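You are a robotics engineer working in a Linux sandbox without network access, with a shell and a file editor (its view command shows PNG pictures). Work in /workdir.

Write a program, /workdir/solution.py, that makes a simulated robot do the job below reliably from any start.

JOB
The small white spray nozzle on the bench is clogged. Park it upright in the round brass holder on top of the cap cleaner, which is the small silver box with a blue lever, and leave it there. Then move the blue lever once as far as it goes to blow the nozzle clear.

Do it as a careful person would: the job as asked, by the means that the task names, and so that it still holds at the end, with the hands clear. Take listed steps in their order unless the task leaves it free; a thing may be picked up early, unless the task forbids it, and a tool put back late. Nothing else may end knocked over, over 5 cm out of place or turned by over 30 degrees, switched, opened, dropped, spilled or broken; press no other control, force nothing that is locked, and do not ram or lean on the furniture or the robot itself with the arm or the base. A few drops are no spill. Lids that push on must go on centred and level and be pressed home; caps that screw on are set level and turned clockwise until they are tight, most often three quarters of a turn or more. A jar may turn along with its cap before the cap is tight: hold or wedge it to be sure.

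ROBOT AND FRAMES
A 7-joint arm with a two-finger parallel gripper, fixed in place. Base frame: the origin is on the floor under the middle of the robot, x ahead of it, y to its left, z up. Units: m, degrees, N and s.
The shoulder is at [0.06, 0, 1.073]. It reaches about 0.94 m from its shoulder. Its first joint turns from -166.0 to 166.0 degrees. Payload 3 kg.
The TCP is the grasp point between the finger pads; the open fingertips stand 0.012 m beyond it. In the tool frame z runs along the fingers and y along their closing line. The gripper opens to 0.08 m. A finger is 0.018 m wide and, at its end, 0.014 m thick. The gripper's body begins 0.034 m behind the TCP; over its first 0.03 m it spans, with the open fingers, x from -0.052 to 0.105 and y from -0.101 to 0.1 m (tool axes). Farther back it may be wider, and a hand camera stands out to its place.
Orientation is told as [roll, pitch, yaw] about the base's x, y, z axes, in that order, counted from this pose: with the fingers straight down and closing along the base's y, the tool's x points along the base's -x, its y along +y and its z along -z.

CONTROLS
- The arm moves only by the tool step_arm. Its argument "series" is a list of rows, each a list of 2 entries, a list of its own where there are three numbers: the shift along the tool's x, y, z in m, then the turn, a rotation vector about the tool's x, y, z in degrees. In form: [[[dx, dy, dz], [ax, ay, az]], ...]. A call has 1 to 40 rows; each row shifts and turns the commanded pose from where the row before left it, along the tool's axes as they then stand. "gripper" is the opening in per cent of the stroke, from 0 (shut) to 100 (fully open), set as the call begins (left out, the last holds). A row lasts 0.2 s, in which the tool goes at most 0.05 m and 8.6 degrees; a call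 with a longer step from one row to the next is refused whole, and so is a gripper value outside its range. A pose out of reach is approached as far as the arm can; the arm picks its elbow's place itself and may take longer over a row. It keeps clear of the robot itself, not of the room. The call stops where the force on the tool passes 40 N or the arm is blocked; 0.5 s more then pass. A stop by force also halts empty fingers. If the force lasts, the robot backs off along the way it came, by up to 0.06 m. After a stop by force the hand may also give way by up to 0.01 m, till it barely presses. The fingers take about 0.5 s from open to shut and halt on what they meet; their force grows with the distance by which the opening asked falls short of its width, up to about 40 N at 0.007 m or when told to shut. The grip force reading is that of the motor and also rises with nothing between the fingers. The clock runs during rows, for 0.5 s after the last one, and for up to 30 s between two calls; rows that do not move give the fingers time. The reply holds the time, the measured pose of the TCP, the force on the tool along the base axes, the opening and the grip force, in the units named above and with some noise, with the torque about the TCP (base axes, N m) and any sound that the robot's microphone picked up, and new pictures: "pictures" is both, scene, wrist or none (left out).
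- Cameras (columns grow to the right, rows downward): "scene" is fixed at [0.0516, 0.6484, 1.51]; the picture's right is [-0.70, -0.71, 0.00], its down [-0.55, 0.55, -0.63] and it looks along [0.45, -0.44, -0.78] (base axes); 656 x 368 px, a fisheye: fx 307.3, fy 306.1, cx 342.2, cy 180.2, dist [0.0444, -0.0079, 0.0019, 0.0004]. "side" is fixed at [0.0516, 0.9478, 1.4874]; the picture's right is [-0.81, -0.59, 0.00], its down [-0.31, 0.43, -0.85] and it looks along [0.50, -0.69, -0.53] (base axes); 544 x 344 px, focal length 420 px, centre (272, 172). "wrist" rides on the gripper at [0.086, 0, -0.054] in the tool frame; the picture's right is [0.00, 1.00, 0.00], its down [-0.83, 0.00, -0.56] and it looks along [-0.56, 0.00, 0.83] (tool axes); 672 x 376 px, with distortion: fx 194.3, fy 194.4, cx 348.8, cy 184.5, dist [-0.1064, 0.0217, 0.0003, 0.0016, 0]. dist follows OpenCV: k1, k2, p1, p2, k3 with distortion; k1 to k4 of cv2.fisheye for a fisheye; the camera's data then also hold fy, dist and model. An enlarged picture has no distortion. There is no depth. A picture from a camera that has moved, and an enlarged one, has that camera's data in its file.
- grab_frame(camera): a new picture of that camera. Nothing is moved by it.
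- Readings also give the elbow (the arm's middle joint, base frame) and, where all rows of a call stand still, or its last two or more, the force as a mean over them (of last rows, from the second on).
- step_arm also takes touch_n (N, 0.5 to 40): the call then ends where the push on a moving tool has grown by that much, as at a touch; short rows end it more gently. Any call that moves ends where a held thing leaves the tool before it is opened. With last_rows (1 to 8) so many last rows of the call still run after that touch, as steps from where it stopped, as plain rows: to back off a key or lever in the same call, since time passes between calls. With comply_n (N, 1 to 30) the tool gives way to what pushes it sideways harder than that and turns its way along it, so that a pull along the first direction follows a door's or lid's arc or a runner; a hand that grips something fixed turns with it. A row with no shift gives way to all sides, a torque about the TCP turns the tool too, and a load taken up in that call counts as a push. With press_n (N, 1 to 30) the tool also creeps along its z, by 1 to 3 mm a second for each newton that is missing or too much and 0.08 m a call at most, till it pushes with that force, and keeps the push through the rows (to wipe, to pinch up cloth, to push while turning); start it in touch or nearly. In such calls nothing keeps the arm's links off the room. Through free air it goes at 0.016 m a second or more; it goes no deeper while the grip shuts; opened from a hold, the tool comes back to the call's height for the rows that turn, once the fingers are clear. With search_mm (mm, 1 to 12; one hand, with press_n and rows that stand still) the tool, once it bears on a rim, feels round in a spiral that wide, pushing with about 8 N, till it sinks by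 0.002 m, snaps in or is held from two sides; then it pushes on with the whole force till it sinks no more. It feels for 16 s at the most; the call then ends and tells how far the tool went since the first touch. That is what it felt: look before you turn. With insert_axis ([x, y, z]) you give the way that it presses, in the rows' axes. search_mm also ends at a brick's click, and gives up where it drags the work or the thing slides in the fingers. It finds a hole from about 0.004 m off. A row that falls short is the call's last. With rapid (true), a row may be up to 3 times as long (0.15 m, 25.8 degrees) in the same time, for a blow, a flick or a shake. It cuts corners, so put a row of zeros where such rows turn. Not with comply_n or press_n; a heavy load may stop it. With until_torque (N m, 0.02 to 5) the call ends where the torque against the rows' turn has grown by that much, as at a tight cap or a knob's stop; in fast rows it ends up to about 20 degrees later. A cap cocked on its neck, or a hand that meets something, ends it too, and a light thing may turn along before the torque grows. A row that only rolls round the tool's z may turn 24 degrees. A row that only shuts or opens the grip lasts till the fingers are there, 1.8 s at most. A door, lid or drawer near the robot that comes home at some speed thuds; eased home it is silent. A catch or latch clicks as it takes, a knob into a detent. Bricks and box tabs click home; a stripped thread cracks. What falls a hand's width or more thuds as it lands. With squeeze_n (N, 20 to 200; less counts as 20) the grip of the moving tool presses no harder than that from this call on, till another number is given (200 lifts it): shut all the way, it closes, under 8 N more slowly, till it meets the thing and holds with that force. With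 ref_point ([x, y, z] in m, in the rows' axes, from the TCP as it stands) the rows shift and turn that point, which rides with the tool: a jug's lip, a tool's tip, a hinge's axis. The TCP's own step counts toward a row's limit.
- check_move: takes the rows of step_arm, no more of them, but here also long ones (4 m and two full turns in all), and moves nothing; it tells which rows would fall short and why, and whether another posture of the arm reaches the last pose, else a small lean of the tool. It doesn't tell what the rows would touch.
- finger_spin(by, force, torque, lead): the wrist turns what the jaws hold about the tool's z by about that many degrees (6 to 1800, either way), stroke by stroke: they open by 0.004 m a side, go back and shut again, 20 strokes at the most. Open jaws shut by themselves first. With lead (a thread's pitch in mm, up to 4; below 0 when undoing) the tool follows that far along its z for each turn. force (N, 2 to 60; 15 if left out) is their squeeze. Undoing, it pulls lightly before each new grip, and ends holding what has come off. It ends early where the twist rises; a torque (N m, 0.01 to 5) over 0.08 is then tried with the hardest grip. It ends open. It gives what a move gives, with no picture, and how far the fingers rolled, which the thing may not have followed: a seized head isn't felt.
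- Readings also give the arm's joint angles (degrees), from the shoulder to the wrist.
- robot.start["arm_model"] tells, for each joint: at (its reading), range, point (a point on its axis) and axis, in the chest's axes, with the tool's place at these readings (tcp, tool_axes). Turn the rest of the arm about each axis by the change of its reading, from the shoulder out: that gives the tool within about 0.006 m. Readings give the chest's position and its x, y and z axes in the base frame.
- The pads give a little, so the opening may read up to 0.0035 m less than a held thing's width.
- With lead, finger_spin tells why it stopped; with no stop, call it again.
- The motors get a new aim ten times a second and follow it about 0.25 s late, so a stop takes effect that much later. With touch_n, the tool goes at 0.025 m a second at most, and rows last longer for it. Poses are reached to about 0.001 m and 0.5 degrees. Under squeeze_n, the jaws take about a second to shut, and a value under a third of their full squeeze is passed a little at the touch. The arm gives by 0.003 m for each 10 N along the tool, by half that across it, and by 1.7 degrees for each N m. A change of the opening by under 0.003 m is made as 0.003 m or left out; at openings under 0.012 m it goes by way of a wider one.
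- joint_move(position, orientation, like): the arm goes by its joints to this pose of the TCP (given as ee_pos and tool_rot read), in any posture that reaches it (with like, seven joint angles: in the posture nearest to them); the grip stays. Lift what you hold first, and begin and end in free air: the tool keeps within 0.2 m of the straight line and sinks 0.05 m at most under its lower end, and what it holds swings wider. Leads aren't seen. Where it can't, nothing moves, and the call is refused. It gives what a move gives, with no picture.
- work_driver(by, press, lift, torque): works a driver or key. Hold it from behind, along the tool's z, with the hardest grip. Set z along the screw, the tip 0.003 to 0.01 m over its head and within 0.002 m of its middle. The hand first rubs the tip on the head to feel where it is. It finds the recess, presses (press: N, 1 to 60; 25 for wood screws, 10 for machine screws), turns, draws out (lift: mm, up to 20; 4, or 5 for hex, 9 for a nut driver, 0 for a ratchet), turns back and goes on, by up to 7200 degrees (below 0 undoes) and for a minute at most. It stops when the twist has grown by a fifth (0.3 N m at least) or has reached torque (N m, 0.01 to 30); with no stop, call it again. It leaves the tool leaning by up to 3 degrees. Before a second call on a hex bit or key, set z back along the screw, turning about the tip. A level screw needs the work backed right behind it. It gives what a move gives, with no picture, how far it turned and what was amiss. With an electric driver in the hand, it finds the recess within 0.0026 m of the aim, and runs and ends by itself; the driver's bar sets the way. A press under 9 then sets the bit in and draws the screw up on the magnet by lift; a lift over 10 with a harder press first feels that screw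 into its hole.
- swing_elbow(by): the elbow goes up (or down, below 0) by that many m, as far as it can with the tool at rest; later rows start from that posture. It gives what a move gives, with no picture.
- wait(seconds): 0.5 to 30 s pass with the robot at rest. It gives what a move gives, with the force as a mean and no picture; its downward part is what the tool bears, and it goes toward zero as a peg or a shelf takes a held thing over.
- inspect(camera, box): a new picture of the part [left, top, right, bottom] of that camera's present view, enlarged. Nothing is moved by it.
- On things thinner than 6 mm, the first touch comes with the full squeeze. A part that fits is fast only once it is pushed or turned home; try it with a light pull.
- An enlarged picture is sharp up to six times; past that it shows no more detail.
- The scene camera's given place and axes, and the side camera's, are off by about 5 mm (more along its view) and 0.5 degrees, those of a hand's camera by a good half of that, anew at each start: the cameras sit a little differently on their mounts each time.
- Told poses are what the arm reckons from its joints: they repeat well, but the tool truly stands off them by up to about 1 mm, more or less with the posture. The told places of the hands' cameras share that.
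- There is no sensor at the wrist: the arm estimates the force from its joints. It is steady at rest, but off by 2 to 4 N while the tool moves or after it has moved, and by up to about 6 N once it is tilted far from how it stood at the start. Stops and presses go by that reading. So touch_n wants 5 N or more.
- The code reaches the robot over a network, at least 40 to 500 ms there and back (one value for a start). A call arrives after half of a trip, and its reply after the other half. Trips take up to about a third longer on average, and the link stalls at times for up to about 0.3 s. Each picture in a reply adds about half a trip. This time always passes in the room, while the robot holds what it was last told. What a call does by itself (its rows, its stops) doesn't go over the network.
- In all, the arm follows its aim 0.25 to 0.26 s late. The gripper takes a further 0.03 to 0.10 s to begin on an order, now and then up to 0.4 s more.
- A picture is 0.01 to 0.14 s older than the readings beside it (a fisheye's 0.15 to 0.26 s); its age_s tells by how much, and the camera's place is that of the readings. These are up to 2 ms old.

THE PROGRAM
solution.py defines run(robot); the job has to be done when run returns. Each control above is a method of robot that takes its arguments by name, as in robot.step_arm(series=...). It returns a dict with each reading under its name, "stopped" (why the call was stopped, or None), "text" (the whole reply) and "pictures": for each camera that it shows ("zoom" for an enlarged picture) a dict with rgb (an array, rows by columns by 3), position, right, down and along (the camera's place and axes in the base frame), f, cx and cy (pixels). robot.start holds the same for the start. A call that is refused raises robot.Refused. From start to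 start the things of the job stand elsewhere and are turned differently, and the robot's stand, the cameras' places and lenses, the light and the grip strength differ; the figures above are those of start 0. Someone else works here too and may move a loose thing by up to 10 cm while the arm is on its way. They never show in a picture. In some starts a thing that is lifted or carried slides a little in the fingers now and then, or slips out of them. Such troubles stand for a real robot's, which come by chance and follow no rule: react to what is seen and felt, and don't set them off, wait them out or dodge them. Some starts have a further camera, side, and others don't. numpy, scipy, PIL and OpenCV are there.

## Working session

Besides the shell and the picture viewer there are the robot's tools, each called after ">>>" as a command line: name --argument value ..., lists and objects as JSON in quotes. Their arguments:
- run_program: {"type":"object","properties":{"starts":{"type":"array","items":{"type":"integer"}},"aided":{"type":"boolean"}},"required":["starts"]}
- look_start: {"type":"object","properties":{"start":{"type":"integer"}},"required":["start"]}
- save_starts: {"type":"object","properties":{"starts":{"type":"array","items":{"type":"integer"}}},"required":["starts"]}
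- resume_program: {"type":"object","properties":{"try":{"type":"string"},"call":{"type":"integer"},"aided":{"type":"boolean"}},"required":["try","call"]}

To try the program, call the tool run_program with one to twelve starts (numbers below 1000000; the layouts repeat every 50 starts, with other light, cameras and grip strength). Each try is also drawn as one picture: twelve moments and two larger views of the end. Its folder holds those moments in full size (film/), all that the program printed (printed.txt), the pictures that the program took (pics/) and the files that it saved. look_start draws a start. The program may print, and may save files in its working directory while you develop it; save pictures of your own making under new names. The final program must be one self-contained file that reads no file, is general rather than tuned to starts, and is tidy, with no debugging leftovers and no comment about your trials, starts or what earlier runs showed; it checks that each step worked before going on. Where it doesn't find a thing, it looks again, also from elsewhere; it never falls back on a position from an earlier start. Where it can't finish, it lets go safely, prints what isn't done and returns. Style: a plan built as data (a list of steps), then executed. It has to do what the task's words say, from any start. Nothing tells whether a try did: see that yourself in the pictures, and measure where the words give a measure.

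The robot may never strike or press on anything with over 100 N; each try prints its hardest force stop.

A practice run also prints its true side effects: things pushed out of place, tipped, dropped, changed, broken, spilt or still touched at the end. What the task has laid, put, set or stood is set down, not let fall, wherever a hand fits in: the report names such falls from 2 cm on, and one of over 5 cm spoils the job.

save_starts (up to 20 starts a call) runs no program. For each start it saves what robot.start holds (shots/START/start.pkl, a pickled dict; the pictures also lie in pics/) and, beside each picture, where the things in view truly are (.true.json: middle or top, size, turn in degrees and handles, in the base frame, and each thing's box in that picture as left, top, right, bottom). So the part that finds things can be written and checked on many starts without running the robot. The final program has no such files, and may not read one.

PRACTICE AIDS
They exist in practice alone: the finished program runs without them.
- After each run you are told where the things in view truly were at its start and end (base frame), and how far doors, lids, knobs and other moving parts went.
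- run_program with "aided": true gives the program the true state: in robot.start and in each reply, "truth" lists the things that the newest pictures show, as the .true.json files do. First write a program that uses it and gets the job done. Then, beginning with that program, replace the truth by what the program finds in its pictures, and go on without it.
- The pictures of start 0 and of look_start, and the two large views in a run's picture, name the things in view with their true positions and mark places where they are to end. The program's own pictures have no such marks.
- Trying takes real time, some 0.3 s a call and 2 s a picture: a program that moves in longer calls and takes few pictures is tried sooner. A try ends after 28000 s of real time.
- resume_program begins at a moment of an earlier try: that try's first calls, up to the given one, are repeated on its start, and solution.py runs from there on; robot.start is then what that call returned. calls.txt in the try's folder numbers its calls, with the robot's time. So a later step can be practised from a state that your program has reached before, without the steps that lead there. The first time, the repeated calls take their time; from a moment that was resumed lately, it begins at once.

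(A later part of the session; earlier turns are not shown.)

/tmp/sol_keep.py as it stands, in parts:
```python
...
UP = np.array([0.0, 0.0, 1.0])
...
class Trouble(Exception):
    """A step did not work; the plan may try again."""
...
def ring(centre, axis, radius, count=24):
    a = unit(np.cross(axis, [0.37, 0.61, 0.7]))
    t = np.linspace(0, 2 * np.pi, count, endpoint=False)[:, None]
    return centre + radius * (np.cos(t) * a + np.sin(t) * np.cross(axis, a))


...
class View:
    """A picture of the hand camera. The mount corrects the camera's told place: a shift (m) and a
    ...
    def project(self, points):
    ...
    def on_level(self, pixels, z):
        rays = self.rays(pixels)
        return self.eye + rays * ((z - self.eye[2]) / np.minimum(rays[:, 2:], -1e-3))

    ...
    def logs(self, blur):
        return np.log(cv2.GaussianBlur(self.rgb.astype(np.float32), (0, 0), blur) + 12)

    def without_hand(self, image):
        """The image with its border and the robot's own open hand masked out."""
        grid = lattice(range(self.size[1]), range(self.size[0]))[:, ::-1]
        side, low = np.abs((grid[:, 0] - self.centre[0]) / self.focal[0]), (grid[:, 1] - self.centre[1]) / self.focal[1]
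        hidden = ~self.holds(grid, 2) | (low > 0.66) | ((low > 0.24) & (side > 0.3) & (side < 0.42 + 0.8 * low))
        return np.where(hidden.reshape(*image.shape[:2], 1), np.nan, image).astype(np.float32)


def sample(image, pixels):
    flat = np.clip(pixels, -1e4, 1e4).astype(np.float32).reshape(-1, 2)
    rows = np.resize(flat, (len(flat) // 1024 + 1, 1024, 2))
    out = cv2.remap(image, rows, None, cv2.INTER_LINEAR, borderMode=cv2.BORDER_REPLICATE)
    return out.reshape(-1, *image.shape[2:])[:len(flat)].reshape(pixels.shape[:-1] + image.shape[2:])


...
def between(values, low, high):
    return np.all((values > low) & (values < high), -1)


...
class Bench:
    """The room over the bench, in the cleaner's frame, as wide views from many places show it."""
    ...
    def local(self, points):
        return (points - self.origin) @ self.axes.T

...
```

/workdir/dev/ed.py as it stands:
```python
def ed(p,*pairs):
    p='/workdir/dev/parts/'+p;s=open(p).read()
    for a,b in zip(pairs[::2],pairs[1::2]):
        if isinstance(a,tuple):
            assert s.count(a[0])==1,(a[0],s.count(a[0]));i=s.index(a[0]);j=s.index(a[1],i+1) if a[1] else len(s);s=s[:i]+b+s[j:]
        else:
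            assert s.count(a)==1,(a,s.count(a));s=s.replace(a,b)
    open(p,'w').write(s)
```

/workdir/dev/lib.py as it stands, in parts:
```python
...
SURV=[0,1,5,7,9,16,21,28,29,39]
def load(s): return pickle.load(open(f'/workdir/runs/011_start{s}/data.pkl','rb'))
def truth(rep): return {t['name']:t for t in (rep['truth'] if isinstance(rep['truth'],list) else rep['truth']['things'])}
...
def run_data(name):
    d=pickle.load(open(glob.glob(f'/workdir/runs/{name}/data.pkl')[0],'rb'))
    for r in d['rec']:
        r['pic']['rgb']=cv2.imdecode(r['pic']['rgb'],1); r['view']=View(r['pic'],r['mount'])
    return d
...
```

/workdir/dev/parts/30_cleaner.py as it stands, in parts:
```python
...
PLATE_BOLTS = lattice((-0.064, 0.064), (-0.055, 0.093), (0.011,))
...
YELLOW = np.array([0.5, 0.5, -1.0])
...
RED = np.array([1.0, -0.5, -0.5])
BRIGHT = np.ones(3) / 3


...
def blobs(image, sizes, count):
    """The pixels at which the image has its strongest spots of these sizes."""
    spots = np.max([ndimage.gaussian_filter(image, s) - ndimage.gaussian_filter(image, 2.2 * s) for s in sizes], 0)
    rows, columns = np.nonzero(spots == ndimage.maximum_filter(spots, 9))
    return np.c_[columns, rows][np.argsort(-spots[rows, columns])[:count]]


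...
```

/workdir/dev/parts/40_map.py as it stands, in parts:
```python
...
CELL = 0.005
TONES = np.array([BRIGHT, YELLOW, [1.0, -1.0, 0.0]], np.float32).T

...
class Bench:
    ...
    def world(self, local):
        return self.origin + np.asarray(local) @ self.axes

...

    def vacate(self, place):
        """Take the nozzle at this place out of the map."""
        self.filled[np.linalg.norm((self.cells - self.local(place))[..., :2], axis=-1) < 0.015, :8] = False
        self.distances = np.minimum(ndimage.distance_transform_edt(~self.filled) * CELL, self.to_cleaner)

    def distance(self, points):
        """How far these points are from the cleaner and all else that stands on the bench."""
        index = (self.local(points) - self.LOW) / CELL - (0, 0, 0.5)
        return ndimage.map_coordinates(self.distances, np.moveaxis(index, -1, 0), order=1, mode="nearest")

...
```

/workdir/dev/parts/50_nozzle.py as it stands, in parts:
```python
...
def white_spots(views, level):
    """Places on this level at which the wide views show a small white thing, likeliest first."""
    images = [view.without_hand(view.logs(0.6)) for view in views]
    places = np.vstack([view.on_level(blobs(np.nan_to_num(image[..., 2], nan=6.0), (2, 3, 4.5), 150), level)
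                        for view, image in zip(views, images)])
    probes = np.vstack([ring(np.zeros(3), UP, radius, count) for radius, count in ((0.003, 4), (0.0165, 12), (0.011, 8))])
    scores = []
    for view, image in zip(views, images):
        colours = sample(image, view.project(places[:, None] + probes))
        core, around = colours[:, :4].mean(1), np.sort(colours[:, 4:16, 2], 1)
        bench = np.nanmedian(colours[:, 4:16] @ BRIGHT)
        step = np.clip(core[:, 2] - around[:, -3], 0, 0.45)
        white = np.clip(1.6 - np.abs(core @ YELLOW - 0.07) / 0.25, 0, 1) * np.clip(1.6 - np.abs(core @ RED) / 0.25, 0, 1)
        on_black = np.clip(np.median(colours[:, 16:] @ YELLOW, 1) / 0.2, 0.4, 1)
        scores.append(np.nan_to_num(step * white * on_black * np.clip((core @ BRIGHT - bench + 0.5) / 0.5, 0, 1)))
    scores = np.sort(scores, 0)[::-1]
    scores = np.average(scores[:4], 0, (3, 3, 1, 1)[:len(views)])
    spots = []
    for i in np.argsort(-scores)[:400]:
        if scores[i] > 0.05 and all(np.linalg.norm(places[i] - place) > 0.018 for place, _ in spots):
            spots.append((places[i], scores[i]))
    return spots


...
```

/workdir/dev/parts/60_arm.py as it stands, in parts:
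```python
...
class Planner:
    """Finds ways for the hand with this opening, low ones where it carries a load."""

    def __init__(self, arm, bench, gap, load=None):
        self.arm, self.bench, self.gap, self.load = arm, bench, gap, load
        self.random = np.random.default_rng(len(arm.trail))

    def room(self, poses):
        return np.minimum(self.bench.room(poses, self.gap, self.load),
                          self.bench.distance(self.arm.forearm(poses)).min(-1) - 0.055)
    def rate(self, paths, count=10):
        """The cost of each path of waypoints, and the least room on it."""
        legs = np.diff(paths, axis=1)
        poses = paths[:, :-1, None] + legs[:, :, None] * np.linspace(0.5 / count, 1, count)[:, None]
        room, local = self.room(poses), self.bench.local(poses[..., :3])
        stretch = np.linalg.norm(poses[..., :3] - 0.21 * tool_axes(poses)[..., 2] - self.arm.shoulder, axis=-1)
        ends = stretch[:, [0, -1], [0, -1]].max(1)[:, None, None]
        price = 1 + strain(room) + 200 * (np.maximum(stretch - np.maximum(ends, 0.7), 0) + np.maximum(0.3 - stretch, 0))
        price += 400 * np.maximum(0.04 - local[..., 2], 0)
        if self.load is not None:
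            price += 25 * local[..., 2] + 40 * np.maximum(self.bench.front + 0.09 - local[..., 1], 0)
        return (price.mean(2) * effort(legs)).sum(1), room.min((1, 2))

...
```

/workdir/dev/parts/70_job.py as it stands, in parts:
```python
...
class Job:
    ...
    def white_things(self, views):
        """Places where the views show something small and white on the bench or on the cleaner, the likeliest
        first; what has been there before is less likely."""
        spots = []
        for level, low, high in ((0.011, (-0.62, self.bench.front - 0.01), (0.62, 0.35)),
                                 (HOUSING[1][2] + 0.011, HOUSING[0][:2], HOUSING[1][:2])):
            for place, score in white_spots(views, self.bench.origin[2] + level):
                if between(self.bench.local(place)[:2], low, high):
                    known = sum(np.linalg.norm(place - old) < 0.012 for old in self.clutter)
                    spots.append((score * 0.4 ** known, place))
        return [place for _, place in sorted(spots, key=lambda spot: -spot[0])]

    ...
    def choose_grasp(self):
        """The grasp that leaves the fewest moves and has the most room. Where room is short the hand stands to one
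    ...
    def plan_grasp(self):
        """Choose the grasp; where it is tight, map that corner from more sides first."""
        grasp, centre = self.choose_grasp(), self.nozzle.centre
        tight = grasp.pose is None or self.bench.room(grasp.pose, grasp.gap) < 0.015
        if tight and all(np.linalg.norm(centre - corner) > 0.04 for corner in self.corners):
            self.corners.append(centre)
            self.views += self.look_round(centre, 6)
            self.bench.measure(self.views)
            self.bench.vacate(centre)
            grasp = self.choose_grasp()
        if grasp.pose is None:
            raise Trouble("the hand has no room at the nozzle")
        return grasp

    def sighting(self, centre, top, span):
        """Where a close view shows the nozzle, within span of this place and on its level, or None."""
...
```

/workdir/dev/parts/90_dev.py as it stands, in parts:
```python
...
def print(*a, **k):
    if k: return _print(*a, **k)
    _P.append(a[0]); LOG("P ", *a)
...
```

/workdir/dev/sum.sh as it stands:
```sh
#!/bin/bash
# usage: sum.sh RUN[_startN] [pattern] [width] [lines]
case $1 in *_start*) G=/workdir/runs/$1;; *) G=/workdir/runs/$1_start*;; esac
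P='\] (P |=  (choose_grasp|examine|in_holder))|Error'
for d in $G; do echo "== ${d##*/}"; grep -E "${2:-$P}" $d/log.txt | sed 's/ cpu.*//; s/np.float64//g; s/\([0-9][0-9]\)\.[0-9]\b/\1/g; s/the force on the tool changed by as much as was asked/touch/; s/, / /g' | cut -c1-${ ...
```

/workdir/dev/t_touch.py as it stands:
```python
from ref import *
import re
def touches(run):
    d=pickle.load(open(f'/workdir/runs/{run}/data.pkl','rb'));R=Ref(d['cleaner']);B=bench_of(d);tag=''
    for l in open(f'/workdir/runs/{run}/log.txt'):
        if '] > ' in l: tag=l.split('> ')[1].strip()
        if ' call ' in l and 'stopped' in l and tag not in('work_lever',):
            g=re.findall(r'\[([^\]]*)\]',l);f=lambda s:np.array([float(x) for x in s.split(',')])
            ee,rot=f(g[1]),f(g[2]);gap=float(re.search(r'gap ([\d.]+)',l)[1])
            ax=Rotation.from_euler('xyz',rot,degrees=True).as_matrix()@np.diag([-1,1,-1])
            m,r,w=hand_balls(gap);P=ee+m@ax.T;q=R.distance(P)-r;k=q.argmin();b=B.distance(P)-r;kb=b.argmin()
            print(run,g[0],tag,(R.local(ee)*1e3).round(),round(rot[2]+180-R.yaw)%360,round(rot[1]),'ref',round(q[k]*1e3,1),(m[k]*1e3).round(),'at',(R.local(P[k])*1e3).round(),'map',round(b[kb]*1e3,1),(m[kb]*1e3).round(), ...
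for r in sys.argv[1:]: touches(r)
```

>>> run_program --starts '[115,116,117,120,121,123,124,125,127,130,131,132]' --aided true

```text
start 115: the program ran to its end; ended at 173 s after 86 calls; force stops 0; side effects: none; picture: runs/021_start115/film.png
truly, at the start (base frame, m): clogged nozzle middle [0.341, 0.33, 0.887], turned 64.0 degrees; cap cleaner spigot top [0.332, 0.502, 0.944], turned -135.0 degrees; cap cleaner air lever middle [0.377, 0.467, 0.977], turned to -0.0 degrees (shut 0.0, open 35.0); clogged caps dish middle [0.422, 0.214, 0.888], turned -45.0 degrees
truly, at the end (base frame, m): clogged nozzle middle [0.331, 0.503, 0.951], turned 60.0 degrees; cap cleaner spigot top [0.332, 0.502, 0.944], turned -135.0 degrees; cap cleaner air lever middle [0.377, 0.467, 0.977], turned to -0.0 degrees (shut 0.0, open 35.0); ink bottle cap middle [0.064, 0.544, 1.021], turned -45.0 degrees; ink bottle middle [0.064, 0.544, 0.947], turned -45.0 degrees; ink bottle cap middle [0.007, 0.601, 1.021], turned -45.0 degrees; ink mixer cup middle [0.191, 0.7, 0.975], slid to -0.0 (shut 0.0, open 0.005); ink bottle middle [0.007, 0.601, 0.947], turned -45.0 degrees; clogged caps dish middle [0.422, 0.214, 0.888], turned -45.0 degrees; ink mixer switch middle [0.107, 0.659, 0.906], turned to -0.0 degrees (shut 0.0, open 50.0)
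truly, parts that move: cap cleaner air lever turns from 0 (shut) to 35 (open) degrees: -0 at the start, -0 to 35 on the way, -0 at the end; ink mixer cup slides from 0 (shut) to 5 (open) mm: -0 at the start, -0 to -0 on the way, -0 at the end; ink mixer switch turns from 0 (shut) to 50 (open) degrees: -0 at the start, -0 to -0 on the way, -0 at the end; compressor switch turns from 0 (shut) to 50 (open) degrees: -0 at the start, -0 to -0 on the way, -0 at the end; compressor drain valve turns from 0 (shut) to 90 (open) degrees: 0 at the start, 0 to 0 on the way, 0 at the end; black tint pump slides from 0 (shut) to 13 (open) mm: -0 at the start, -0 to -0 on the way, -0 at the end; yellow tint pump slides from 0 (shut) to 13 (open) mm: -0 at the start, -0 to -0 on the way, -0 at the end; right aerosol bench drawer slides from 0 (shut) to 360 (open) mm: 0 at the start, 0 to 0 on the way, 0 at the end
172.9 0 s been moved once to its stop.

start 116: the program ran to its end; ended at 425 s after 201 calls; force stops 0; side effects: none; picture: runs/021_start116/film.png
truly, at the start (base frame, m): clogged nozzle middle [0.032, 0.497, 0.887], turned 85.0 degrees; cap cleaner spigot top [0.368, 0.467, 0.944], turned -135.0 degrees; cap cleaner air lever middle [0.412, 0.432, 0.977], turned to -0.0 degrees (shut 0.0, open 35.0); ink bottle cap middle [0.099, 0.509, 1.021], turned -45.0 degrees; ink bottle cap middle [0.042, 0.566, 1.021], turned -45.0 degrees; ink bottle middle [0.099, 0.509, 0.947], turned -45.0 degrees; ink bottle middle [0.042, 0.566, 0.947], turned -45.0 degrees; ink mixer cup middle [0.226, 0.665, 0.975], slid to -0.0 (shut 0.0, open 0.005); ink mixer switch middle [0.142, 0.623, 0.906], turned to -0.0 degrees (shut 0.0, open 50.0)
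truly, at the end (base frame, m): clogged nozzle middle [0.367, 0.466, 0.951], turned 30.0 degrees; cap cleaner spigot top [0.368, 0.467, 0.944], turned -135.0 degrees; cap cleaner air lever middle [0.412, 0.432, 0.977], turned to -0.0 degrees (shut 0.0, open 35.0); ink bottle cap middle [0.099, 0.509, 1.021], turned -45.0 degrees; ink bottle middle [0.099, 0.509, 0.947], turned -45.0 degrees; ink bottle cap middle [0.042, 0.566, 1.021], turned -45.0 degrees; ink mixer cup middle [0.226, 0.665, 0.975], slid to -0.0 (shut 0.0, open 0.005); clogged caps dish middle [0.433, 0.204, 0.888], turned -45.0 degrees; ink bottle middle [0.042, 0.566, 0.947], turned -45.0 degrees; ink mixer switch middle [0.142, 0.623, 0.906], turned to -0.0 degrees (shut 0.0, open 50.0)
truly, parts that move: cap cleaner air lever turns from 0 (shut) to 35 (open) degrees: -0 at the start, -0 to 35 on the way, -0 at the end; ink mixer cup slides from 0 (shut) to 5 (open) mm: -0 at the start, -0 to -0 on the way, -0 at the end; ink mixer switch turns from 0 (shut) to 50 (open) degrees: -0 at the start, -0 to -0 on the way, -0 at the end; compressor switch turns from 0 (shut) to 50 (open) degrees: -0 at the start, -0 to -0 on the way, -0 at the end; compressor drain valve turns from 0 (shut) to 90 (open) degrees: 0 at the start, 0 to 0 on the way, 0 at the end; black tint pump slides from 0 (shut) to 13 (open) mm: -0 at the start, -0 to -0 on the way, -0 at the end; yellow tint pump slides from 0 (shut) to 13 (open) mm: -0 at the start, -0 to -0 on the way, -0 at the end; right aerosol bench drawer slides from 0 (shut) to 360 (open) mm: 0 at the start, 0 to 0 on the way, 0 at the end
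424.8 0 s been moved once to its stop.

start 117: the program ran to its end; ended at 159 s after 85 calls; force stops 0; side effects: none; picture: runs/021_start117/film.png
truly, at the start (base frame, m): clogged nozzle middle [0.325, -0.31, 0.887], turned -11.0 degrees; cap cleaner spigot top [0.537, -0.368, 0.944], turned 135.0 degrees; cap cleaner air lever middle [0.503, -0.412, 0.977], turned to -0.0 degrees (shut 0.0, open 35.0); ink bottle cap middle [0.58, -0.099, 1.021], turned -135.0 degrees; ink bottle cap middle [0.636, -0.042, 1.021], turned -135.0 degrees; ink bottle middle [0.58, -0.099, 0.947], turned -135.0 degrees; ink mixer cup middle [0.735, -0.226, 0.975], slid to -0.0 (shut 0.0, open 0.005); ink bottle middle [0.636, -0.042, 0.947], turned -135.0 degrees
truly, at the end (base frame, m): clogged nozzle middle [0.537, -0.367, 0.951], turned -11.0 degrees; cap cleaner spigot top [0.537, -0.368, 0.944], turned 135.0 degrees; cap cleaner air lever middle [0.503, -0.412, 0.977], turned to -0.0 degrees (shut 0.0, open 35.0); ink bottle cap middle [0.58, -0.099, 1.021], turned -135.0 degrees; ink bottle middle [0.58, -0.099, 0.947], turned -135.0 degrees; ink bottle cap middle [0.636, -0.042, 1.021], turned -135.0 degrees; ink mixer cup middle [0.735, -0.226, 0.975], slid to -0.0 (shut 0.0, open 0.005); ink bottle middle [0.636, -0.042, 0.947], turned -135.0 degrees; ink mixer switch middle [0.694, -0.142, 0.906], turned to -0.0 degrees (shut 0.0, open 50.0)
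truly, parts that move: cap cleaner air lever turns from 0 (shut) to 35 (open) degrees: -0 at the start, -0 to 35 on the way, -0 at the end; ink mixer cup slides from 0 (shut) to 5 (open) mm: -0 at the start, -0 to -0 on the way, -0 at the end; ink mixer switch turns from 0 (shut) to 50 (open) degrees: -0 at the start, -0 to -0 on the way, -0 at the end; compressor switch turns from 0 (shut) to 50 (open) degrees: -0 at the start, -0 to -0 on the way, -0 at the end; compressor drain valve turns from 0 (shut) to 90 (open) degrees: 0 at the start, 0 to 0 on the way, 0 at the end; black tint pump slides from 0 (shut) to 13 (open) mm: -0 at the start, -0 to -0 on the way, -0 at the end; blue tint pump slides from 0 (shut) to 13 (open) mm: -0 at the start, -0 to -0 on the way, -0 at the end; yellow tint pump slides from 0 (shut) to 13 (open) mm: -0 at the start, -0 to -0 on the way, -0 at the end
159.0 0 s been moved once to its stop.

start 120: the program ran to its end; ended at 192 s after 89 calls; force stops 0; side effects: none; picture: runs/021_start120/film.png
truly, at the start (base frame, m): clogged nozzle middle [0.587, 0.126, 0.887], turned -109.0 degrees; cap cleaner spigot top [0.69, 0.12, 0.944], turned 180.0 degrees; cap cleaner air lever middle [0.697, 0.064, 0.977], turned to -0.0 degrees (shut 0.0, open 35.0); ink bottle cap middle [0.53, 0.34, 1.021], turned -90.0 degrees; ink bottle cap middle [0.53, 0.42, 1.021], turned -90.0 degrees; ink bottle middle [0.53, 0.34, 0.947], turned -90.0 degrees; ink bottle middle [0.53, 0.42, 0.947], turned -90.0 degrees; stirring stick middle [0.525, 0.62, 0.988], turned -90.0 degrees; stirring stick middle [0.575, 0.62, 0.988], turned -90.0 degrees
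truly, at the end (base frame, m): clogged nozzle middle [0.69, 0.121, 0.951], turned -109.0 degrees; cap cleaner spigot top [0.69, 0.12, 0.944], turned 180.0 degrees; cap cleaner air lever middle [0.697, 0.064, 0.977], turned to -0.0 degrees (shut 0.0, open 35.0); ink bottle cap middle [0.53, 0.34, 1.021], turned -90.0 degrees; ink bottle middle [0.53, 0.34, 0.947], turned -90.0 degrees; ink bottle cap middle [0.53, 0.42, 1.021], turned -90.0 degrees; clogged caps dish middle [0.55, -0.027, 0.888], turned -90.0 degrees; ink mixer cup middle [0.73, 0.36, 0.975], slid to -0.0 (shut 0.0, open 0.005); ink bottle middle [0.53, 0.42, 0.947], turned -90.0 degrees; ink mixer switch middle [0.642, 0.39, 0.906], turned to -0.0 degrees (shut 0.0, open 50.0)
truly, parts that move: cap cleaner air lever turns from 0 (shut) to 35 (open) degrees: -0 at the start, -0 to 35 on the way, -0 at the end; ink mixer cup slides from 0 (shut) to 5 (open) mm: -0 at the start, -0 to -0 on the way, -0 at the end; ink mixer switch turns from 0 (shut) to 50 (open) degrees: -0 at the start, -0 to -0 on the way, -0 at the end; black tint pump slides from 0 (shut) to 13 (open) mm: -0 at the start, -0 to -0 on the way, -0 at the end; compressor switch turns from 0 (shut) to 50 (open) degrees: -0 at the start, -0 to -0 on the way, -0 at the end; compressor drain valve turns from 0 (shut) to 90 (open) degrees: 0 at the start, 0 to 0 on the way, 0 at the end; right aerosol bench drawer slides from 0 (shut) to 360 (open) mm: 0 at the start, 0 to 0 on the way, 0 at the end
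191.6 0 s been moved once to its stop.

start 121: the program ran to its end; ended at 160 s after 88 calls; force stops 0; side effects: none; picture: runs/021_start121/film.png
truly, at the start (base frame, m): clogged nozzle middle [0.508, 0.083, 0.887], turned 105.0 degrees; cap cleaner spigot top [0.59, 0.07, 0.944], turned 180.0 degrees; cap cleaner air lever middle [0.597, 0.014, 0.977], turned to -0.0 degrees (shut 0.0, open 35.0); clogged caps dish middle [0.45, -0.188, 0.888], turned -90.0 degrees; compressor switch middle [0.676, -0.38, 1.059], turned to -0.0 degrees (shut 0.0, open 50.0); compressor drain valve middle [0.633, -0.4, 0.949], turned to 0.0 degrees (shut 0.0, open 90.0)
truly, at the end (base frame, m): clogged nozzle middle [0.59, 0.069, 0.951], turned 86.0 degrees; cap cleaner spigot top [0.59, 0.07, 0.944], turned 180.0 degrees; cap cleaner air lever middle [0.597, 0.014, 0.977], turned to -0.0 degrees (shut 0.0, open 35.0); ink bottle cap middle [0.43, 0.29, 1.021], turned -90.0 degrees; ink bottle middle [0.43, 0.29, 0.947], turned -90.0 degrees; ink bottle cap middle [0.43, 0.37, 1.021], turned -90.0 degrees; ink mixer cup middle [0.63, 0.31, 0.975], slid to -0.0 (shut 0.0, open 0.005); ink bottle middle [0.43, 0.37, 0.947], turned -90.0 degrees; clogged caps dish middle [0.45, -0.188, 0.888], turned -90.0 degrees; ink mixer switch middle [0.542, 0.34, 0.906], turned to -0.0 degrees (shut 0.0, open 50.0)
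truly, parts that move: cap cleaner air lever turns from 0 (shut) to 35 (open) degrees: -0 at the start, -0 to 35 on the way, -0 at the end; compressor switch turns from 0 (shut) to 50 (open) degrees: -0 at the start, -0 to -0 on the way, -0 at the end; compressor drain valve turns from 0 (shut) to 90 (open) degrees: 0 at the start, 0 to 0 on the way, 0 at the end; ink mixer cup slides from 0 (shut) to 5 (open) mm: -0 at the start, -0 to -0 on the way, -0 at the end; ink mixer switch turns from 0 (shut) to 50 (open) degrees: -0 at the start, -0 to -0 on the way, -0 at the end; black tint pump slides from 0 (shut) to 13 (open) mm: -0 at the start, -0 to -0 on the way, -0 at the end; blue tint pump slides from 0 (shut) to 13 (open) mm: -0 at the start, -0 to -0 on the way, -0 at the end; yellow tint pump slides from 0 (shut) to 13 (open) mm: -0 at the start, -0 to -0 on the way, -0 at the end
160.4 0 s been moved once to its stop.

start 123: the program ran to its end; ended at 152 s after 85 calls; force stops 0; side effects: none; picture: runs/021_start123/film.png
truly, at the start (base frame, m): clogged nozzle middle [0.356, 0.486, 0.887], turned 32.0 degrees; cap cleaner spigot top [0.403, 0.573, 0.944], turned -135.0 degrees; cap cleaner air lever middle [0.448, 0.538, 0.977], turned to -0.0 degrees (shut 0.0, open 35.0); clogged caps dish middle [0.517, 0.261, 0.888], turned -45.0 degrees; compressor switch middle [0.782, 0.316, 1.059], turned to -0.0 degrees (shut 0.0, open 50.0); compressor drain valve middle [0.766, 0.271, 0.949], turned to 0.0 degrees (shut 0.0, open 90.0)
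truly, at the end (base frame, m): clogged nozzle middle [0.404, 0.573, 0.951], turned 30.0 degrees; cap cleaner spigot top [0.403, 0.573, 0.944], turned -135.0 degrees; cap cleaner air lever middle [0.448, 0.538, 0.977], turned to -0.0 degrees (shut 0.0, open 35.0); ink bottle cap middle [0.134, 0.615, 1.021], turned -45.0 degrees; ink bottle middle [0.134, 0.615, 0.947], turned -45.0 degrees; ink bottle cap middle [0.078, 0.672, 1.021], turned -45.0 degrees; ink mixer cup middle [0.262, 0.771, 0.975], slid to -0.0 (shut 0.0, open 0.005); ink bottle middle [0.078, 0.672, 0.947], turned -45.0 degrees; ink mixer switch middle [0.178, 0.729, 0.906], turned to -0.0 degrees (shut 0.0, open 50.0); clogged caps dish middle [0.517, 0.261, 0.888], turned -45.0 degrees
truly, parts that move: cap cleaner air lever turns from 0 (shut) to 35 (open) degrees: -0 at the start, -0 to 35 on the way, -0 at the end; compressor switch turns from 0 (shut) to 50 (open) degrees: -0 at the start, -0 to -0 on the way, -0 at the end; compressor drain valve turns from 0 (shut) to 90 (open) degrees: 0 at the start, 0 to 0 on the way, 0 at the end; ink mixer cup slides from 0 (shut) to 5 (open) mm: -0 at the start, -0 to -0 on the way, -0 at the end; ink mixer switch turns from 0 (shut) to 50 (open) degrees: -0 at the start, -0 to -0 on the way, -0 at the end; black tint pump slides from 0 (shut) to 13 (open) mm: -0 at the start, -0 to -0 on the way, -0 at the end; right aerosol bench drawer slides from 0 (shut) to 360 (open) mm: 0 at the start, 0 to 0 on the way, 0 at the end
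151.9 0 s been moved once to its stop.

start 124: the program ran to its end; ended at 175 s after 86 calls; force stops 0; side effects: none; picture: runs/021_start124/film.png
truly, at the start (base frame, m): clogged nozzle middle [0.44, 0.17, 0.887], turned -84.0 degrees; cap cleaner spigot top [0.368, 0.537, 0.944], turned -135.0 degrees; cap cleaner air lever middle [0.412, 0.503, 0.977], turned to -0.0 degrees (shut 0.0, open 35.0); ink bottle cap middle [0.099, 0.58, 1.021], turned -45.0 degrees; ink bottle cap middle [0.042, 0.636, 1.021], turned -45.0 degrees; ink bottle middle [0.099, 0.58, 0.947], turned -45.0 degrees; ink bottle middle [0.042, 0.636, 0.947], turned -45.0 degrees
truly, at the end (base frame, m): clogged nozzle middle [0.366, 0.538, 0.951], turned -83.0 degrees; cap cleaner spigot top [0.368, 0.537, 0.944], turned -135.0 degrees; cap cleaner air lever middle [0.412, 0.503, 0.977], turned to -0.0 degrees (shut 0.0, open 35.0); ink bottle cap middle [0.099, 0.58, 1.021], turned -45.0 degrees; ink bottle middle [0.099, 0.58, 0.947], turned -45.0 degrees; ink bottle cap middle [0.042, 0.636, 1.021], turned -45.0 degrees; ink mixer cup middle [0.226, 0.735, 0.975], slid to -0.0 (shut 0.0, open 0.005); ink bottle middle [0.042, 0.636, 0.947], turned -45.0 degrees; ink mixer switch middle [0.142, 0.694, 0.906], turned to -0.0 degrees (shut 0.0, open 50.0)
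truly, parts that move: cap cleaner air lever turns from 0 (shut) to 35 (open) degrees: -0 at the start, -0 to 35 on the way, -0 at the end; ink mixer cup slides from 0 (shut) to 5 (open) mm: -0 at the start, -0 to -0 on the way, -0 at the end; ink mixer switch turns from 0 (shut) to 50 (open) degrees: -0 at the start, -0 to -0 on the way, -0 at the end; compressor switch turns from 0 (shut) to 50 (open) degrees: -0 at the start, -0 to -0 on the way, -0 at the end; compressor drain valve turns from 0 (shut) to 90 (open) degrees: 0 at the start, 0 to 0 on the way, 0 at the end; black tint pump slides from 0 (shut) to 13 (open) mm: -0 at the start, -0 to -0 on the way, -0 at the end
174.8 0 s been moved once to its stop.

start 125: the program ran to its end; ended at 249 s after 134 calls; force stops 0; side effects: none; picture: runs/021_start125/film.png
truly, at the start (base frame, m): clogged nozzle middle [0.169, 0.446, 0.887], turned 139.0 degrees; cap cleaner spigot top [0.332, 0.573, 0.944], turned -135.0 degrees; cap cleaner air lever middle [0.377, 0.538, 0.977], turned to -0.0 degrees (shut 0.0, open 35.0); ink bottle cap middle [0.064, 0.615, 1.021], turned -45.0 degrees
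truly, at the end (base frame, m): clogged nozzle middle [0.332, 0.573, 0.951], turned 173.0 degrees; cap cleaner spigot top [0.332, 0.573, 0.944], turned -135.0 degrees; cap cleaner air lever middle [0.377, 0.538, 0.977], turned to -0.0 degrees (shut 0.0, open 35.0); ink bottle cap middle [0.064, 0.615, 1.021], turned -45.0 degrees; ink bottle middle [0.064, 0.615, 0.947], turned -45.0 degrees; ink bottle cap middle [0.007, 0.672, 1.021], turned -45.0 degrees; ink mixer cup middle [0.191, 0.771, 0.975], slid to -0.0 (shut 0.0, open 0.005); ink bottle middle [0.007, 0.672, 0.947], turned -45.0 degrees; ink mixer switch middle [0.107, 0.729, 0.906], turned to -0.0 degrees (shut 0.0, open 50.0)
truly, parts that move: cap cleaner air lever turns from 0 (shut) to 35 (open) degrees: -0 at the start, -0 to 35 on the way, -0 at the end; ink mixer cup slides from 0 (shut) to 5 (open) mm: -0 at the start, -0 to -0 on the way, -0 at the end; ink mixer switch turns from 0 (shut) to 50 (open) degrees: -0 at the start, -0 to -0 on the way, -0 at the end; compressor switch turns from 0 (shut) to 50 (open) degrees: -0 at the start, -0 to -0 on the way, -0 at the end; compressor drain valve turns from 0 (shut) to 90 (open) degrees: 0 at the start, 0 to 0 on the way, 0 at the end; black tint pump slides from 0 (shut) to 13 (open) mm: -0 at the start, -0 to -0 on the way, -0 at the end; right aerosol bench drawer slides from 0 (shut) to 360 (open) mm: 0 at the start, 0 to 0 on the way, 0 at the end
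248.8 2 s been moved once to its stop.

start 127: the program ran to its end; ended at 157 s after 86 calls; force stops 0; side effects: none; picture: runs/021_start127/film.png
truly, at the start (base frame, m): clogged nozzle middle [0.465, 0.345, 0.887], turned -41.0 degrees; cap cleaner spigot top [0.368, 0.537, 0.944], turned -135.0 degrees; cap cleaner air lever middle [0.412, 0.503, 0.977], turned to -0.0 degrees (shut 0.0, open 35.0); compressor switch middle [0.747, 0.28, 1.059], turned to -0.0 degrees (shut 0.0, open 50.0); clogged caps dish middle [0.525, 0.182, 0.888], turned -45.0 degrees; compressor drain valve middle [0.731, 0.236, 0.949], turned to 0.0 degrees (shut 0.0, open 90.0)
truly, at the end (base frame, m): clogged nozzle middle [0.367, 0.538, 0.951], turned -36.0 degrees; cap cleaner spigot top [0.368, 0.537, 0.944], turned -135.0 degrees; cap cleaner air lever middle [0.412, 0.503, 0.977], turned to -0.0 degrees (shut 0.0, open 35.0); ink bottle cap middle [0.099, 0.58, 1.021], turned -45.0 degrees; ink bottle middle [0.099, 0.58, 0.947], turned -45.0 degrees; ink bottle cap middle [0.042, 0.636, 1.021], turned -45.0 degrees; ink mixer cup middle [0.226, 0.735, 0.975], slid to -0.0 (shut 0.0, open 0.005); ink bottle middle [0.042, 0.636, 0.947], turned -45.0 degrees; ink mixer switch middle [0.142, 0.694, 0.906], turned to -0.0 degrees (shut 0.0, open 50.0)
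truly, parts that move: cap cleaner air lever turns from 0 (shut) to 35 (open) degrees: -0 at the start, -0 to 35 on the way, -0 at the end; compressor switch turns from 0 (shut) to 50 (open) degrees: -0 at the start, -0 to -0 on the way, -0 at the end; compressor drain valve turns from 0 (shut) to 90 (open) degrees: 0 at the start, 0 to 0 on the way, 0 at the end; ink mixer cup slides from 0 (shut) to 5 (open) mm: -0 at the start, -0 to -0 on the way, -0 at the end; ink mixer switch turns from 0 (shut) to 50 (open) degrees: -0 at the start, -0 to -0 on the way, -0 at the end; black tint pump slides from 0 (shut) to 13 (open) mm: -0 at the start, -0 to -0 on the way, -0 at the end
156.6 0 s been moved once to its stop.

start 130: the program ran to its end; ended at 155 s after 84 calls; force stops 0; side effects: none; picture: runs/021_start130/film.png
truly, at the start (base frame, m): clogged nozzle middle [0.4, 0.401, 0.887], turned 68.0 degrees; cap cleaner spigot top [0.438, 0.537, 0.944], turned -135.0 degrees; cap cleaner air lever middle [0.483, 0.503, 0.977], turned to -0.0 degrees (shut 0.0, open 35.0); ink bottle cap middle [0.17, 0.58, 1.021], turned -45.0 degrees; ink bottle cap middle [0.113, 0.636, 1.021], turned -45.0 degrees; ink bottle middle [0.17, 0.58, 0.947], turned -45.0 degrees; ink bottle middle [0.113, 0.636, 0.947], turned -45.0 degrees; ink mixer cup middle [0.297, 0.735, 0.975], slid to -0.0 (shut 0.0, open 0.005); ink mixer switch middle [0.213, 0.694, 0.906], turned to -0.0 degrees (shut 0.0, open 50.0)
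truly, at the end (base frame, m): clogged nozzle middle [0.438, 0.537, 0.951], turned 70.0 degrees; cap cleaner spigot top [0.438, 0.537, 0.944], turned -135.0 degrees; cap cleaner air lever middle [0.483, 0.503, 0.977], turned to -0.0 degrees (shut 0.0, open 35.0); ink bottle cap middle [0.17, 0.58, 1.021], turned -45.0 degrees; ink bottle middle [0.17, 0.58, 0.947], turned -45.0 degrees; ink bottle cap middle [0.113, 0.636, 1.021], turned -45.0 degrees; clogged caps dish middle [0.439, 0.255, 0.888], turned -45.0 degrees; ink mixer cup middle [0.297, 0.735, 0.975], slid to -0.0 (shut 0.0, open 0.005); ink bottle middle [0.113, 0.636, 0.947], turned -45.0 degrees; ink mixer switch middle [0.213, 0.694, 0.906], turned to -0.0 degrees (shut 0.0, open 50.0)
truly, parts that move: cap cleaner air lever turns from 0 (shut) to 35 (open) degrees: -0 at the start, -0 to 35 on the way, -0 at the end; ink mixer cup slides from 0 (shut) to 5 (open) mm: -0 at the start, -0 to -0 on the way, -0 at the end; ink mixer switch turns from 0 (shut) to 50 (open) degrees: -0 at the start, -0 to -0 on the way, -0 at the end; compressor switch turns from 0 (shut) to 50 (open) degrees: -0 at the start, -0 to -0 on the way, -0 at the end; compressor drain valve turns from 0 (shut) to 90 (open) degrees: 0 at the start, 0 to 0 on the way, 0 at the end; black tint pump slides from 0 (shut) to 13 (open) mm: -0 at the start, -0 to -0 on the way, -0 at the end; blue tint pump slides from 0 (shut) to 13 (open) mm: -0 at the start, -0 to -0 on the way, -0 at the end; right aerosol bench drawer slides from 0 (shut) to 360 (open) mm: 0 at the start, 0 to 0 on the way, 0 at the end
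155.1 0 s been moved once to its stop.

start 131: the program ran to its end; ended at 148 s after 84 calls; force stops 0; side effects: none; picture: runs/021_start131/film.png
truly, at the start (base frame, m): clogged nozzle middle [0.253, 0.434, 0.887], turned -19.0 degrees; cap cleaner spigot top [0.403, 0.573, 0.944], turned -135.0 degrees; cap cleaner air lever middle [0.448, 0.538, 0.977], turned to -0.0 degrees (shut 0.0, open 35.0); clogged caps dish middle [0.565, 0.213, 0.888], turned -45.0 degrees; compressor switch middle [0.782, 0.316, 1.059], turned to -0.0 degrees (shut 0.0, open 50.0)
truly, at the end (base frame, m): clogged nozzle middle [0.403, 0.573, 0.951], turned -17.0 degrees; cap cleaner spigot top [0.403, 0.573, 0.944], turned -135.0 degrees; cap cleaner air lever middle [0.448, 0.538, 0.977], turned to -0.0 degrees (shut 0.0, open 35.0); ink bottle cap middle [0.134, 0.615, 1.021], turned -45.0 degrees; ink bottle middle [0.134, 0.615, 0.947], turned -45.0 degrees; ink bottle cap middle [0.078, 0.672, 1.021], turned -45.0 degrees; ink mixer cup middle [0.262, 0.771, 0.975], slid to -0.0 (shut 0.0, open 0.005); ink bottle middle [0.078, 0.672, 0.947], turned -45.0 degrees; ink mixer switch middle [0.178, 0.729, 0.906], turned to -0.0 degrees (shut 0.0, open 50.0)
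truly, parts that move: cap cleaner air lever turns from 0 (shut) to 35 (open) degrees: -0 at the start, -0 to 35 on the way, -0 at the end; compressor switch turns from 0 (shut) to 50 (open) degrees: -0 at the start, -0 to -0 on the way, -0 at the end; ink mixer cup slides from 0 (shut) to 5 (open) mm: -0 at the start, -0 to -0 on the way, -0 at the end; ink mixer switch turns from 0 (shut) to 50 (open) degrees: -0 at the start, -0 to -0 on the way, -0 at the end; compressor drain valve turns from 0 (shut) to 90 (open) degrees: 0 at the start, 0 to 0 on the way, 0 at the end; black tint pump slides from 0 (shut) to 13 (open) mm: -0 at the start, -0 to -0 on the way, -0 at the end; right aerosol bench drawer slides from 0 (shut) to 360 (open) mm: 0 at the start, 0 to 0 on the way, 0 at the end
147.9 0 s been moved once to its stop.

start 132: the program ran to its end; ended at 164 s after 87 calls; force stops 0; side effects: none; picture: runs/021_start132/film.png
truly, at the start (base frame, m): clogged nozzle middle [0.393, 0.414, 0.887], turned -84.0 degrees; cap cleaner spigot top [0.368, 0.537, 0.944], turned -135.0 degrees; cap cleaner air lever middle [0.412, 0.503, 0.977], turned to -0.0 degrees (shut 0.0, open 35.0); ink bottle cap middle [0.099, 0.58, 1.021], turned -45.0 degrees; ink bottle cap middle [0.042, 0.636, 1.021], turned -45.0 degrees; ink bottle middle [0.099, 0.58, 0.947], turned -45.0 degrees; ink mixer cup middle [0.226, 0.735, 0.975], slid to -0.0 (shut 0.0, open 0.005); ink bottle middle [0.042, 0.636, 0.947], turned -45.0 degrees
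truly, at the end (base frame, m): clogged nozzle middle [0.367, 0.538, 0.951], turned 127.0 degrees; cap cleaner spigot top [0.368, 0.537, 0.944], turned -135.0 degrees; cap cleaner air lever middle [0.412, 0.503, 0.977], turned to -0.0 degrees (shut 0.0, open 35.0); ink bottle cap middle [0.099, 0.58, 1.021], turned -45.0 degrees; ink bottle middle [0.099, 0.58, 0.947], turned -45.0 degrees; ink bottle cap middle [0.042, 0.636, 1.021], turned -45.0 degrees; clogged caps dish middle [0.376, 0.263, 0.888], turned -45.0 degrees; ink mixer cup middle [0.226, 0.735, 0.975], slid to -0.0 (shut 0.0, open 0.005); ink bottle middle [0.042, 0.636, 0.947], turned -45.0 degrees; ink mixer switch middle [0.142, 0.694, 0.906], turned to -0.0 degrees (shut 0.0, open 50.0)
truly, parts that move: cap cleaner air lever turns from 0 (shut) to 35 (open) degrees: -0 at the start, -0 to 35 on the way, -0 at the end; ink mixer cup slides from 0 (shut) to 5 (open) mm: -0 at the start, -0 to -0 on the way, -0 at the end; ink mixer switch turns from 0 (shut) to 50 (open) degrees: -0 at the start, -0 to -0 on the way, -0 at the end; compressor switch turns from 0 (shut) to 50 (open) degrees: -0 at the start, -0 to -0 on the way, -0 at the end; compressor drain valve turns from 0 (shut) to 90 (open) degrees: 0 at the start, 0 to 0 on the way, 0 at the end; black tint pump slides from 0 (shut) to 13 (open) mm: -0 at the start, -0 to -0 on the way, -0 at the end; right aerosol bench drawer slides from 0 (shut) to 360 (open) mm: 0 at the start, 0 to 0 on the way, 0 at the end
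163.5 0 s been moved once to its stop.
```

```bash
cd /workdir; for s in 116 125 120; do dev/sum.sh 021_start$s '\] (P  Could|=  (choose_grasp|examine|white_things)|   chk|   swing joint|! )|Error' 150 40; done; cd dev; python3 t_touch.py $(cd ../runs; ls -d 021_*) 2>&1 | grep -v lower_and | cut -c1-200 | head
```

```text
== 021_start116
[  58] =  white_things [[-176 -35 11] [-261 -215 11] [-175 114 11] [-320 -160 11] [-302 -36 11] [169 -180 11]]
[  82] =  examine ([-176 -35 11] None)
[  98] =  white_things [[-177 -32 11] [-176 112 11] [-64 -54 11] [-16 -18 11] [77 -230 11] [-302 114 11]]
[ 111] =  examine ([-177 -32 11] None)
[ 124] =  examine ([-175 112 11] None)
[ 135] =  examine ([-63 -53 11] None)
[ 148] =  examine ([-261 -215 11] None)
[ 162] =  examine ([-175 113 11] None)
[ 187] =  examine ([-268 -189 11] None)
[ 187] =  examine ([-320 -159 11] None)
[ 221]    swing joint_move None [0.1534 0.635 1.1995] [0.1 20 -135] [77 5.0 7.3 98 -15 62 -134] 
[ 236] =  white_things [[-298 -203 11] [-302 114 11] [-6 -35 11] [-75 -14 11] [-303 -34 11] [462 68 11]]
[ 264] =  examine ([-297 -203 11] ([-296 -202 7.5] [0.0 0.0 1.0]))
[ 264] =  choose_grasp (([-320 -214 20] 110 40) 0 'gap' 80 'room' 6.7 1.09)
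[ 303] =  choose_grasp (([-320 -214 19] 110 47) 0 'gap' 80 'room' 10 0.99)
== 021_start125
[  54] =  white_things [[-23 -208 11] [-174 -36 11] [-302 -41 11] [458 79 11] [-178 108 11] [200 76 11]]
[  75] =  examine ([-23 -208 11] ([-21 -205 7.8] [0.0 -0.0 1.0]))
[  75] =  choose_grasp (([-21 -205 20] 46 35) 0 'gap' 26 'room' 51 0.02)
[  81] !  check_place the nozzle is no longer where it was
[  81] !  take the nozzle is no longer where it was
[  81] !  pick_up the nozzle is no longer where it was
[  81] P  Could not pick up the nozzle: the nozzle is no longer where it was.
[  88] =  examine ([-21 -205 7.8] None)
[ 103] =  white_things [[-61 -142 11] [52 81 11] [7 -8 11] [9 17 11] [-22 -37 11] [-36 -9 11]]
[ 115] =  examine ([-61 -142 11] ([-60 -142 7.6] [-0.0 -0.0 1.0]))
[ 115] =  choose_grasp (([-60 -142 20] 281 35) 0 'gap' 26 'room' 25 0.03)
[ 136] !  park the nozzle slipped out of the fingers
[ 136] P  Could not park the nozzle in the holder: the nozzle slipped out of the fingers.
[ 157] =  examine ([-33 -90 7.5] ([-43 -100 7.9] [-0.0 0.0 1.0]))
[ 157] =  choose_grasp (([-43 -100 20] 46 35) 0 'gap' 26 'room' 36 0.01)
== 021_start120
[  62] =  white_things [[-6 -103 11] [-174 -35 11] [-176 110 11] [-302 -40 11] [-306 109 11] [459 77 11]]
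[  85] =  examine ([-5.9 -103 11] ([-4.0 -103 7.5] [0.0 -0.0 1.0]))
[  85] =  choose_grasp (([-4.0 -103 20] 46 35) 0 'gap' 26 'room' 33 0.01)
021_start125  136.9 park [-33. -91.  77.] 339 33 ref 30.5 [  0. -80. -86.] at [-49.   1. 149.] map 30.5 [  0. -80. -86.] F 2.4, 0.6, 0.2
```

```bash
cd /workdir/dev; cat > t_ws.py <<'EOF'
from lib import *
import os,lib
def ws2(views, level):
    images = [view.without_hand(view.logs(0.6)) for view in views]
    places = np.vstack([view.on_level(blobs(np.nan_to_num(image[..., 2], nan=6.0), (2, 3, 4.5), 150), level)
                        for view, image in zip(views, images)])
    probes = np.vstack([ring(np.zeros(3), UP, radius, count) for radius, count in ((0.003, 4), (0.0165, 12), (0.011, 8), (0.0075, 16))])
    scores, reds = [], []
    for view, image in zip(views, images):
        colours = sample(image, view.project(places[:, None] + probes))
        core, around = colours[:, :4].mean(1), np.sort(colours[:, 4:16, 2], 1)
        bench = np.nanmedian(colours[:, 4:16] @ BRIGHT)
        step = np.clip(core[:, 2] - around[:, -3], 0, 0.45)
        white = np.clip(1.6 - np.abs(core @ YELLOW - 0.07) / 0.25, 0, 1) * np.clip(1.6 - np.abs(core @ RED) / 0.25, 0, 1)
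        on_black = np.clip(np.median(colours[:, 16:24] @ YELLOW, 1) / 0.2, 0.4, 1)
        scores.append(np.nan_to_num(step * white * on_black * np.clip((core @ BRIGHT - bench + 0.5) / 0.5, 0, 1)))
        red = colours @ (1, -1, 0)
        reds.append(np.nan_to_num(np.clip((red[:, 24:].max(1) - red[:, 4:16].max(1)) / 0.25, 0, 1)))
    scores = np.average(np.sort(scores, 0)[::-1][:4], 0, (3, 3, 1, 1)[:len(views)])
    red=np.sort(reds,0)[-2:].mean(0)
    return places,scores,red
for n in sorted(os.path.basename(p) for p in glob.glob('/workdir/runs/0[12][7901]_start*') if os.path.exists(p+'/data.pkl') and '011' not in p):
    d=run_data(n);B=Bench(d['cleaner']);R=[r for r in d['rec'] if r['tag']=='survey' and r['view'].dist is not None][:9]
    m=d['rec'][-1]['mount'];c=np.array([r for r in R if r['truth']][-1]['truth']['centre'])
    P,S,Rd=ws2([View(r['pic'],m) for r in R],B.origin[2]+.011);L=B.local(P);ok=between(L[:,:2],(-.62,-.25),(.62,.35))
    ok&=np.linalg.norm(L[:,None]-PLATE_BOLTS,axis=-1).min(1)>.012
    t=np.linalg.norm((P-c)[:,:2],axis=1)<.012;f=ok&(np.linalg.norm((P-c)[:,:2],axis=1)>.025)
    print(n[4:].replace('start',''),*[f"{(S*(1+k*Rd))[t].max():.2f}/{(S*(1+k*Rd))[f].max():.2f}" for k in (0,2)],end=' | ',flush=True)
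EOF
python3 t_ws.py
```

```text
1 0.45/0.33 0.45/0.33 | 18 0.42/0.30 1.18/0.30 | 26 0.44/0.24 0.61/0.24 | 28 0.45/0.21 0.78/0.21 | 29 0.45/0.34 0.52/0.34 | 7 0.39/0.27 0.77/0.29 | 11 0.45/0.30 1.08/0.30 | 19 0.45/0.26 1.34/0.28 | 22 0.45/0.34 0.63/0.34 | 26 0.44/0.28 0.54/0.28 | 28 0.45/0.22 0.79/0.22 | 72 0.45/0.26 0.78/0.26 | 100 0.45/0.31 1.35/0.31 | 102 0.45/0.34 0.84/0.34 | 103 0.45/0.30 0.96/0.30 | 104 0.45/0.36 1.35/0.36 | 105 0.45/0.32 0.45/0.32 | 106 0.45/0.29 1.17/0.29 | 108 0.45/0.34 0.96/0.34 | 109 0.39/0.32 0.46/0.32 | 110 0.45/0.34 0.86/0.34 | 112 0.25/0.33 0.62/0.33 | 113 0.44/0.31 1.33/0.31 | 114 0.45/0.28 0.90/0.28 | 115 0.45/0.37 0.78/0.37 | 116 0.25/0.28 0.32/0.28 | 117 0.45/0.29 1.13/0.29 | 120 0.45/0.34 1.14/0.34 | 121 0.45/0.29 1.34/0.29 | 123 0.45/0.35 0.76/0.35 | 124 0.45/0.25 1.35/0.25 | 125 0.45/0.40 0.98/0.40 | 127 0.45/0.39 1.11/0.39 | 130 0.45/0.29 0.73/0.29 | 131 0.45/0.35 1.29/0.35 | 132 0.45/0.36 1.01/0.36 | 
```

```bash
cd /workdir/dev; python3 - <<'EOF'
from ed import ed
ed('50_nozzle.py',
('''    probes = np.vstack([ring(np.zeros(3), UP, radius, count) for radius, count in ((0.003''','''    spots = []
    for i in np.argsort(-scores)'''),
'''    rings = [ring(np.zeros(3), UP, radius, count) for radius, count in ((0.003, 4), (0.0075, 16), (0.011, 8), (0.0165, 12))]
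    scores, outlets = [], []
    for view, image in zip(views, images):
        core, side, near, far = (sample(image, view.project(places[:, None] + probes)) for probes in rings)
        core = core.mean(1)
        step = np.clip(core[:, 2] - np.sort(far[..., 2], 1)[:, -3], 0, 0.45)
        white = np.clip(1.6 - np.abs(core @ YELLOW - 0.07) / 0.25, 0, 1) * np.clip(1.6 - np.abs(core @ RED) / 0.25, 0, 1)
        on_wood = np.clip(np.median(near @ YELLOW, 1) / 0.2, 0.4, 1)
        bright = np.clip((core @ BRIGHT - np.nanmedian(far @ BRIGHT) + 0.5) / 0.5, 0, 1)
        scores.append(np.nan_to_num(step * white * on_wood * bright))
        outlets.append(np.nan_to_num(np.clip(((side @ RUDDY).max(1) - (far @ RUDDY).max(1)) / 0.25, 0, 1)))
    scores = np.average(np.sort(scores, 0)[::-1][:4], 0, (3, 3, 1, 1)[:len(views)]) * (1 + np.sort(outlets, 0)[-2:].sum(0))
''',
'"""Places on this level at which the wide views show a small white thing, likeliest first."""',
'"""Places on this level at which the wide views show a small white thing, with scores; red at its side adds to it."""')
ed('30_cleaner.py','BRIGHT = np.ones(3) / 3\n','RUDDY = np.array([1.0, -1.0, 0.0])\nBRIGHT = np.ones(3) / 3\n')
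ed('40_map.py','[BRIGHT, YELLOW, [1.0, -1.0, 0.0]]','[BRIGHT, YELLOW, RUDDY]',
('''    def vacate(self, place):''','''        self.distances = np.minimum'''),
'''    def vacate(self, place, low_within=0.0):
        """Take the nozzle at this place out of the map, and all that is low within so much of it."""
        apart = np.linalg.norm((self.cells - self.local(place))[..., :2], axis=-1)
        self.filled[apart < 0.015, :8] = False
        self.filled[(apart < low_within) & ~self.filled[..., 13:].any(-1)] = False
''')
ed('60_arm.py','''            price += 25 * local[..., 2] + 40 * np.maximum(self.bench.front + 0.09 - local[..., 1], 0)
''','''            below = self.bench.distance(self.bench.world(local * (1, 1, 0)))
            price += (25 * local[..., 2] + 40 * np.maximum(self.bench.front + 0.09 - local[..., 1], 0)
                      + 80 * np.maximum(0.025 - below, 0))
''','"""Finds ways for the hand with this opening, low ones where it carries a load."""','"""Finds ways for the hand with this opening; with a load, low ones over open bench."""')
ed('70_job.py','''        if grasp.pose is None:
            raise Trouble("the hand has no room''','''        if grasp.pose is None:
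            self.bench.vacate(centre, 0.07)
            grasp = self.choose_grasp()
        if grasp.pose is None:
            raise Trouble("the hand has no room''',
'''"""Choose the grasp; where it is tight, map that corner from more sides first."""''',
'''"""Choose the grasp. Where it is tight, map that corner from more sides first; where the map still leaves
        no room, as inside a dish, go by touch among the low things."""''')
EOF
./build.sh
```

```text
1568 /workdir/solution.py
```

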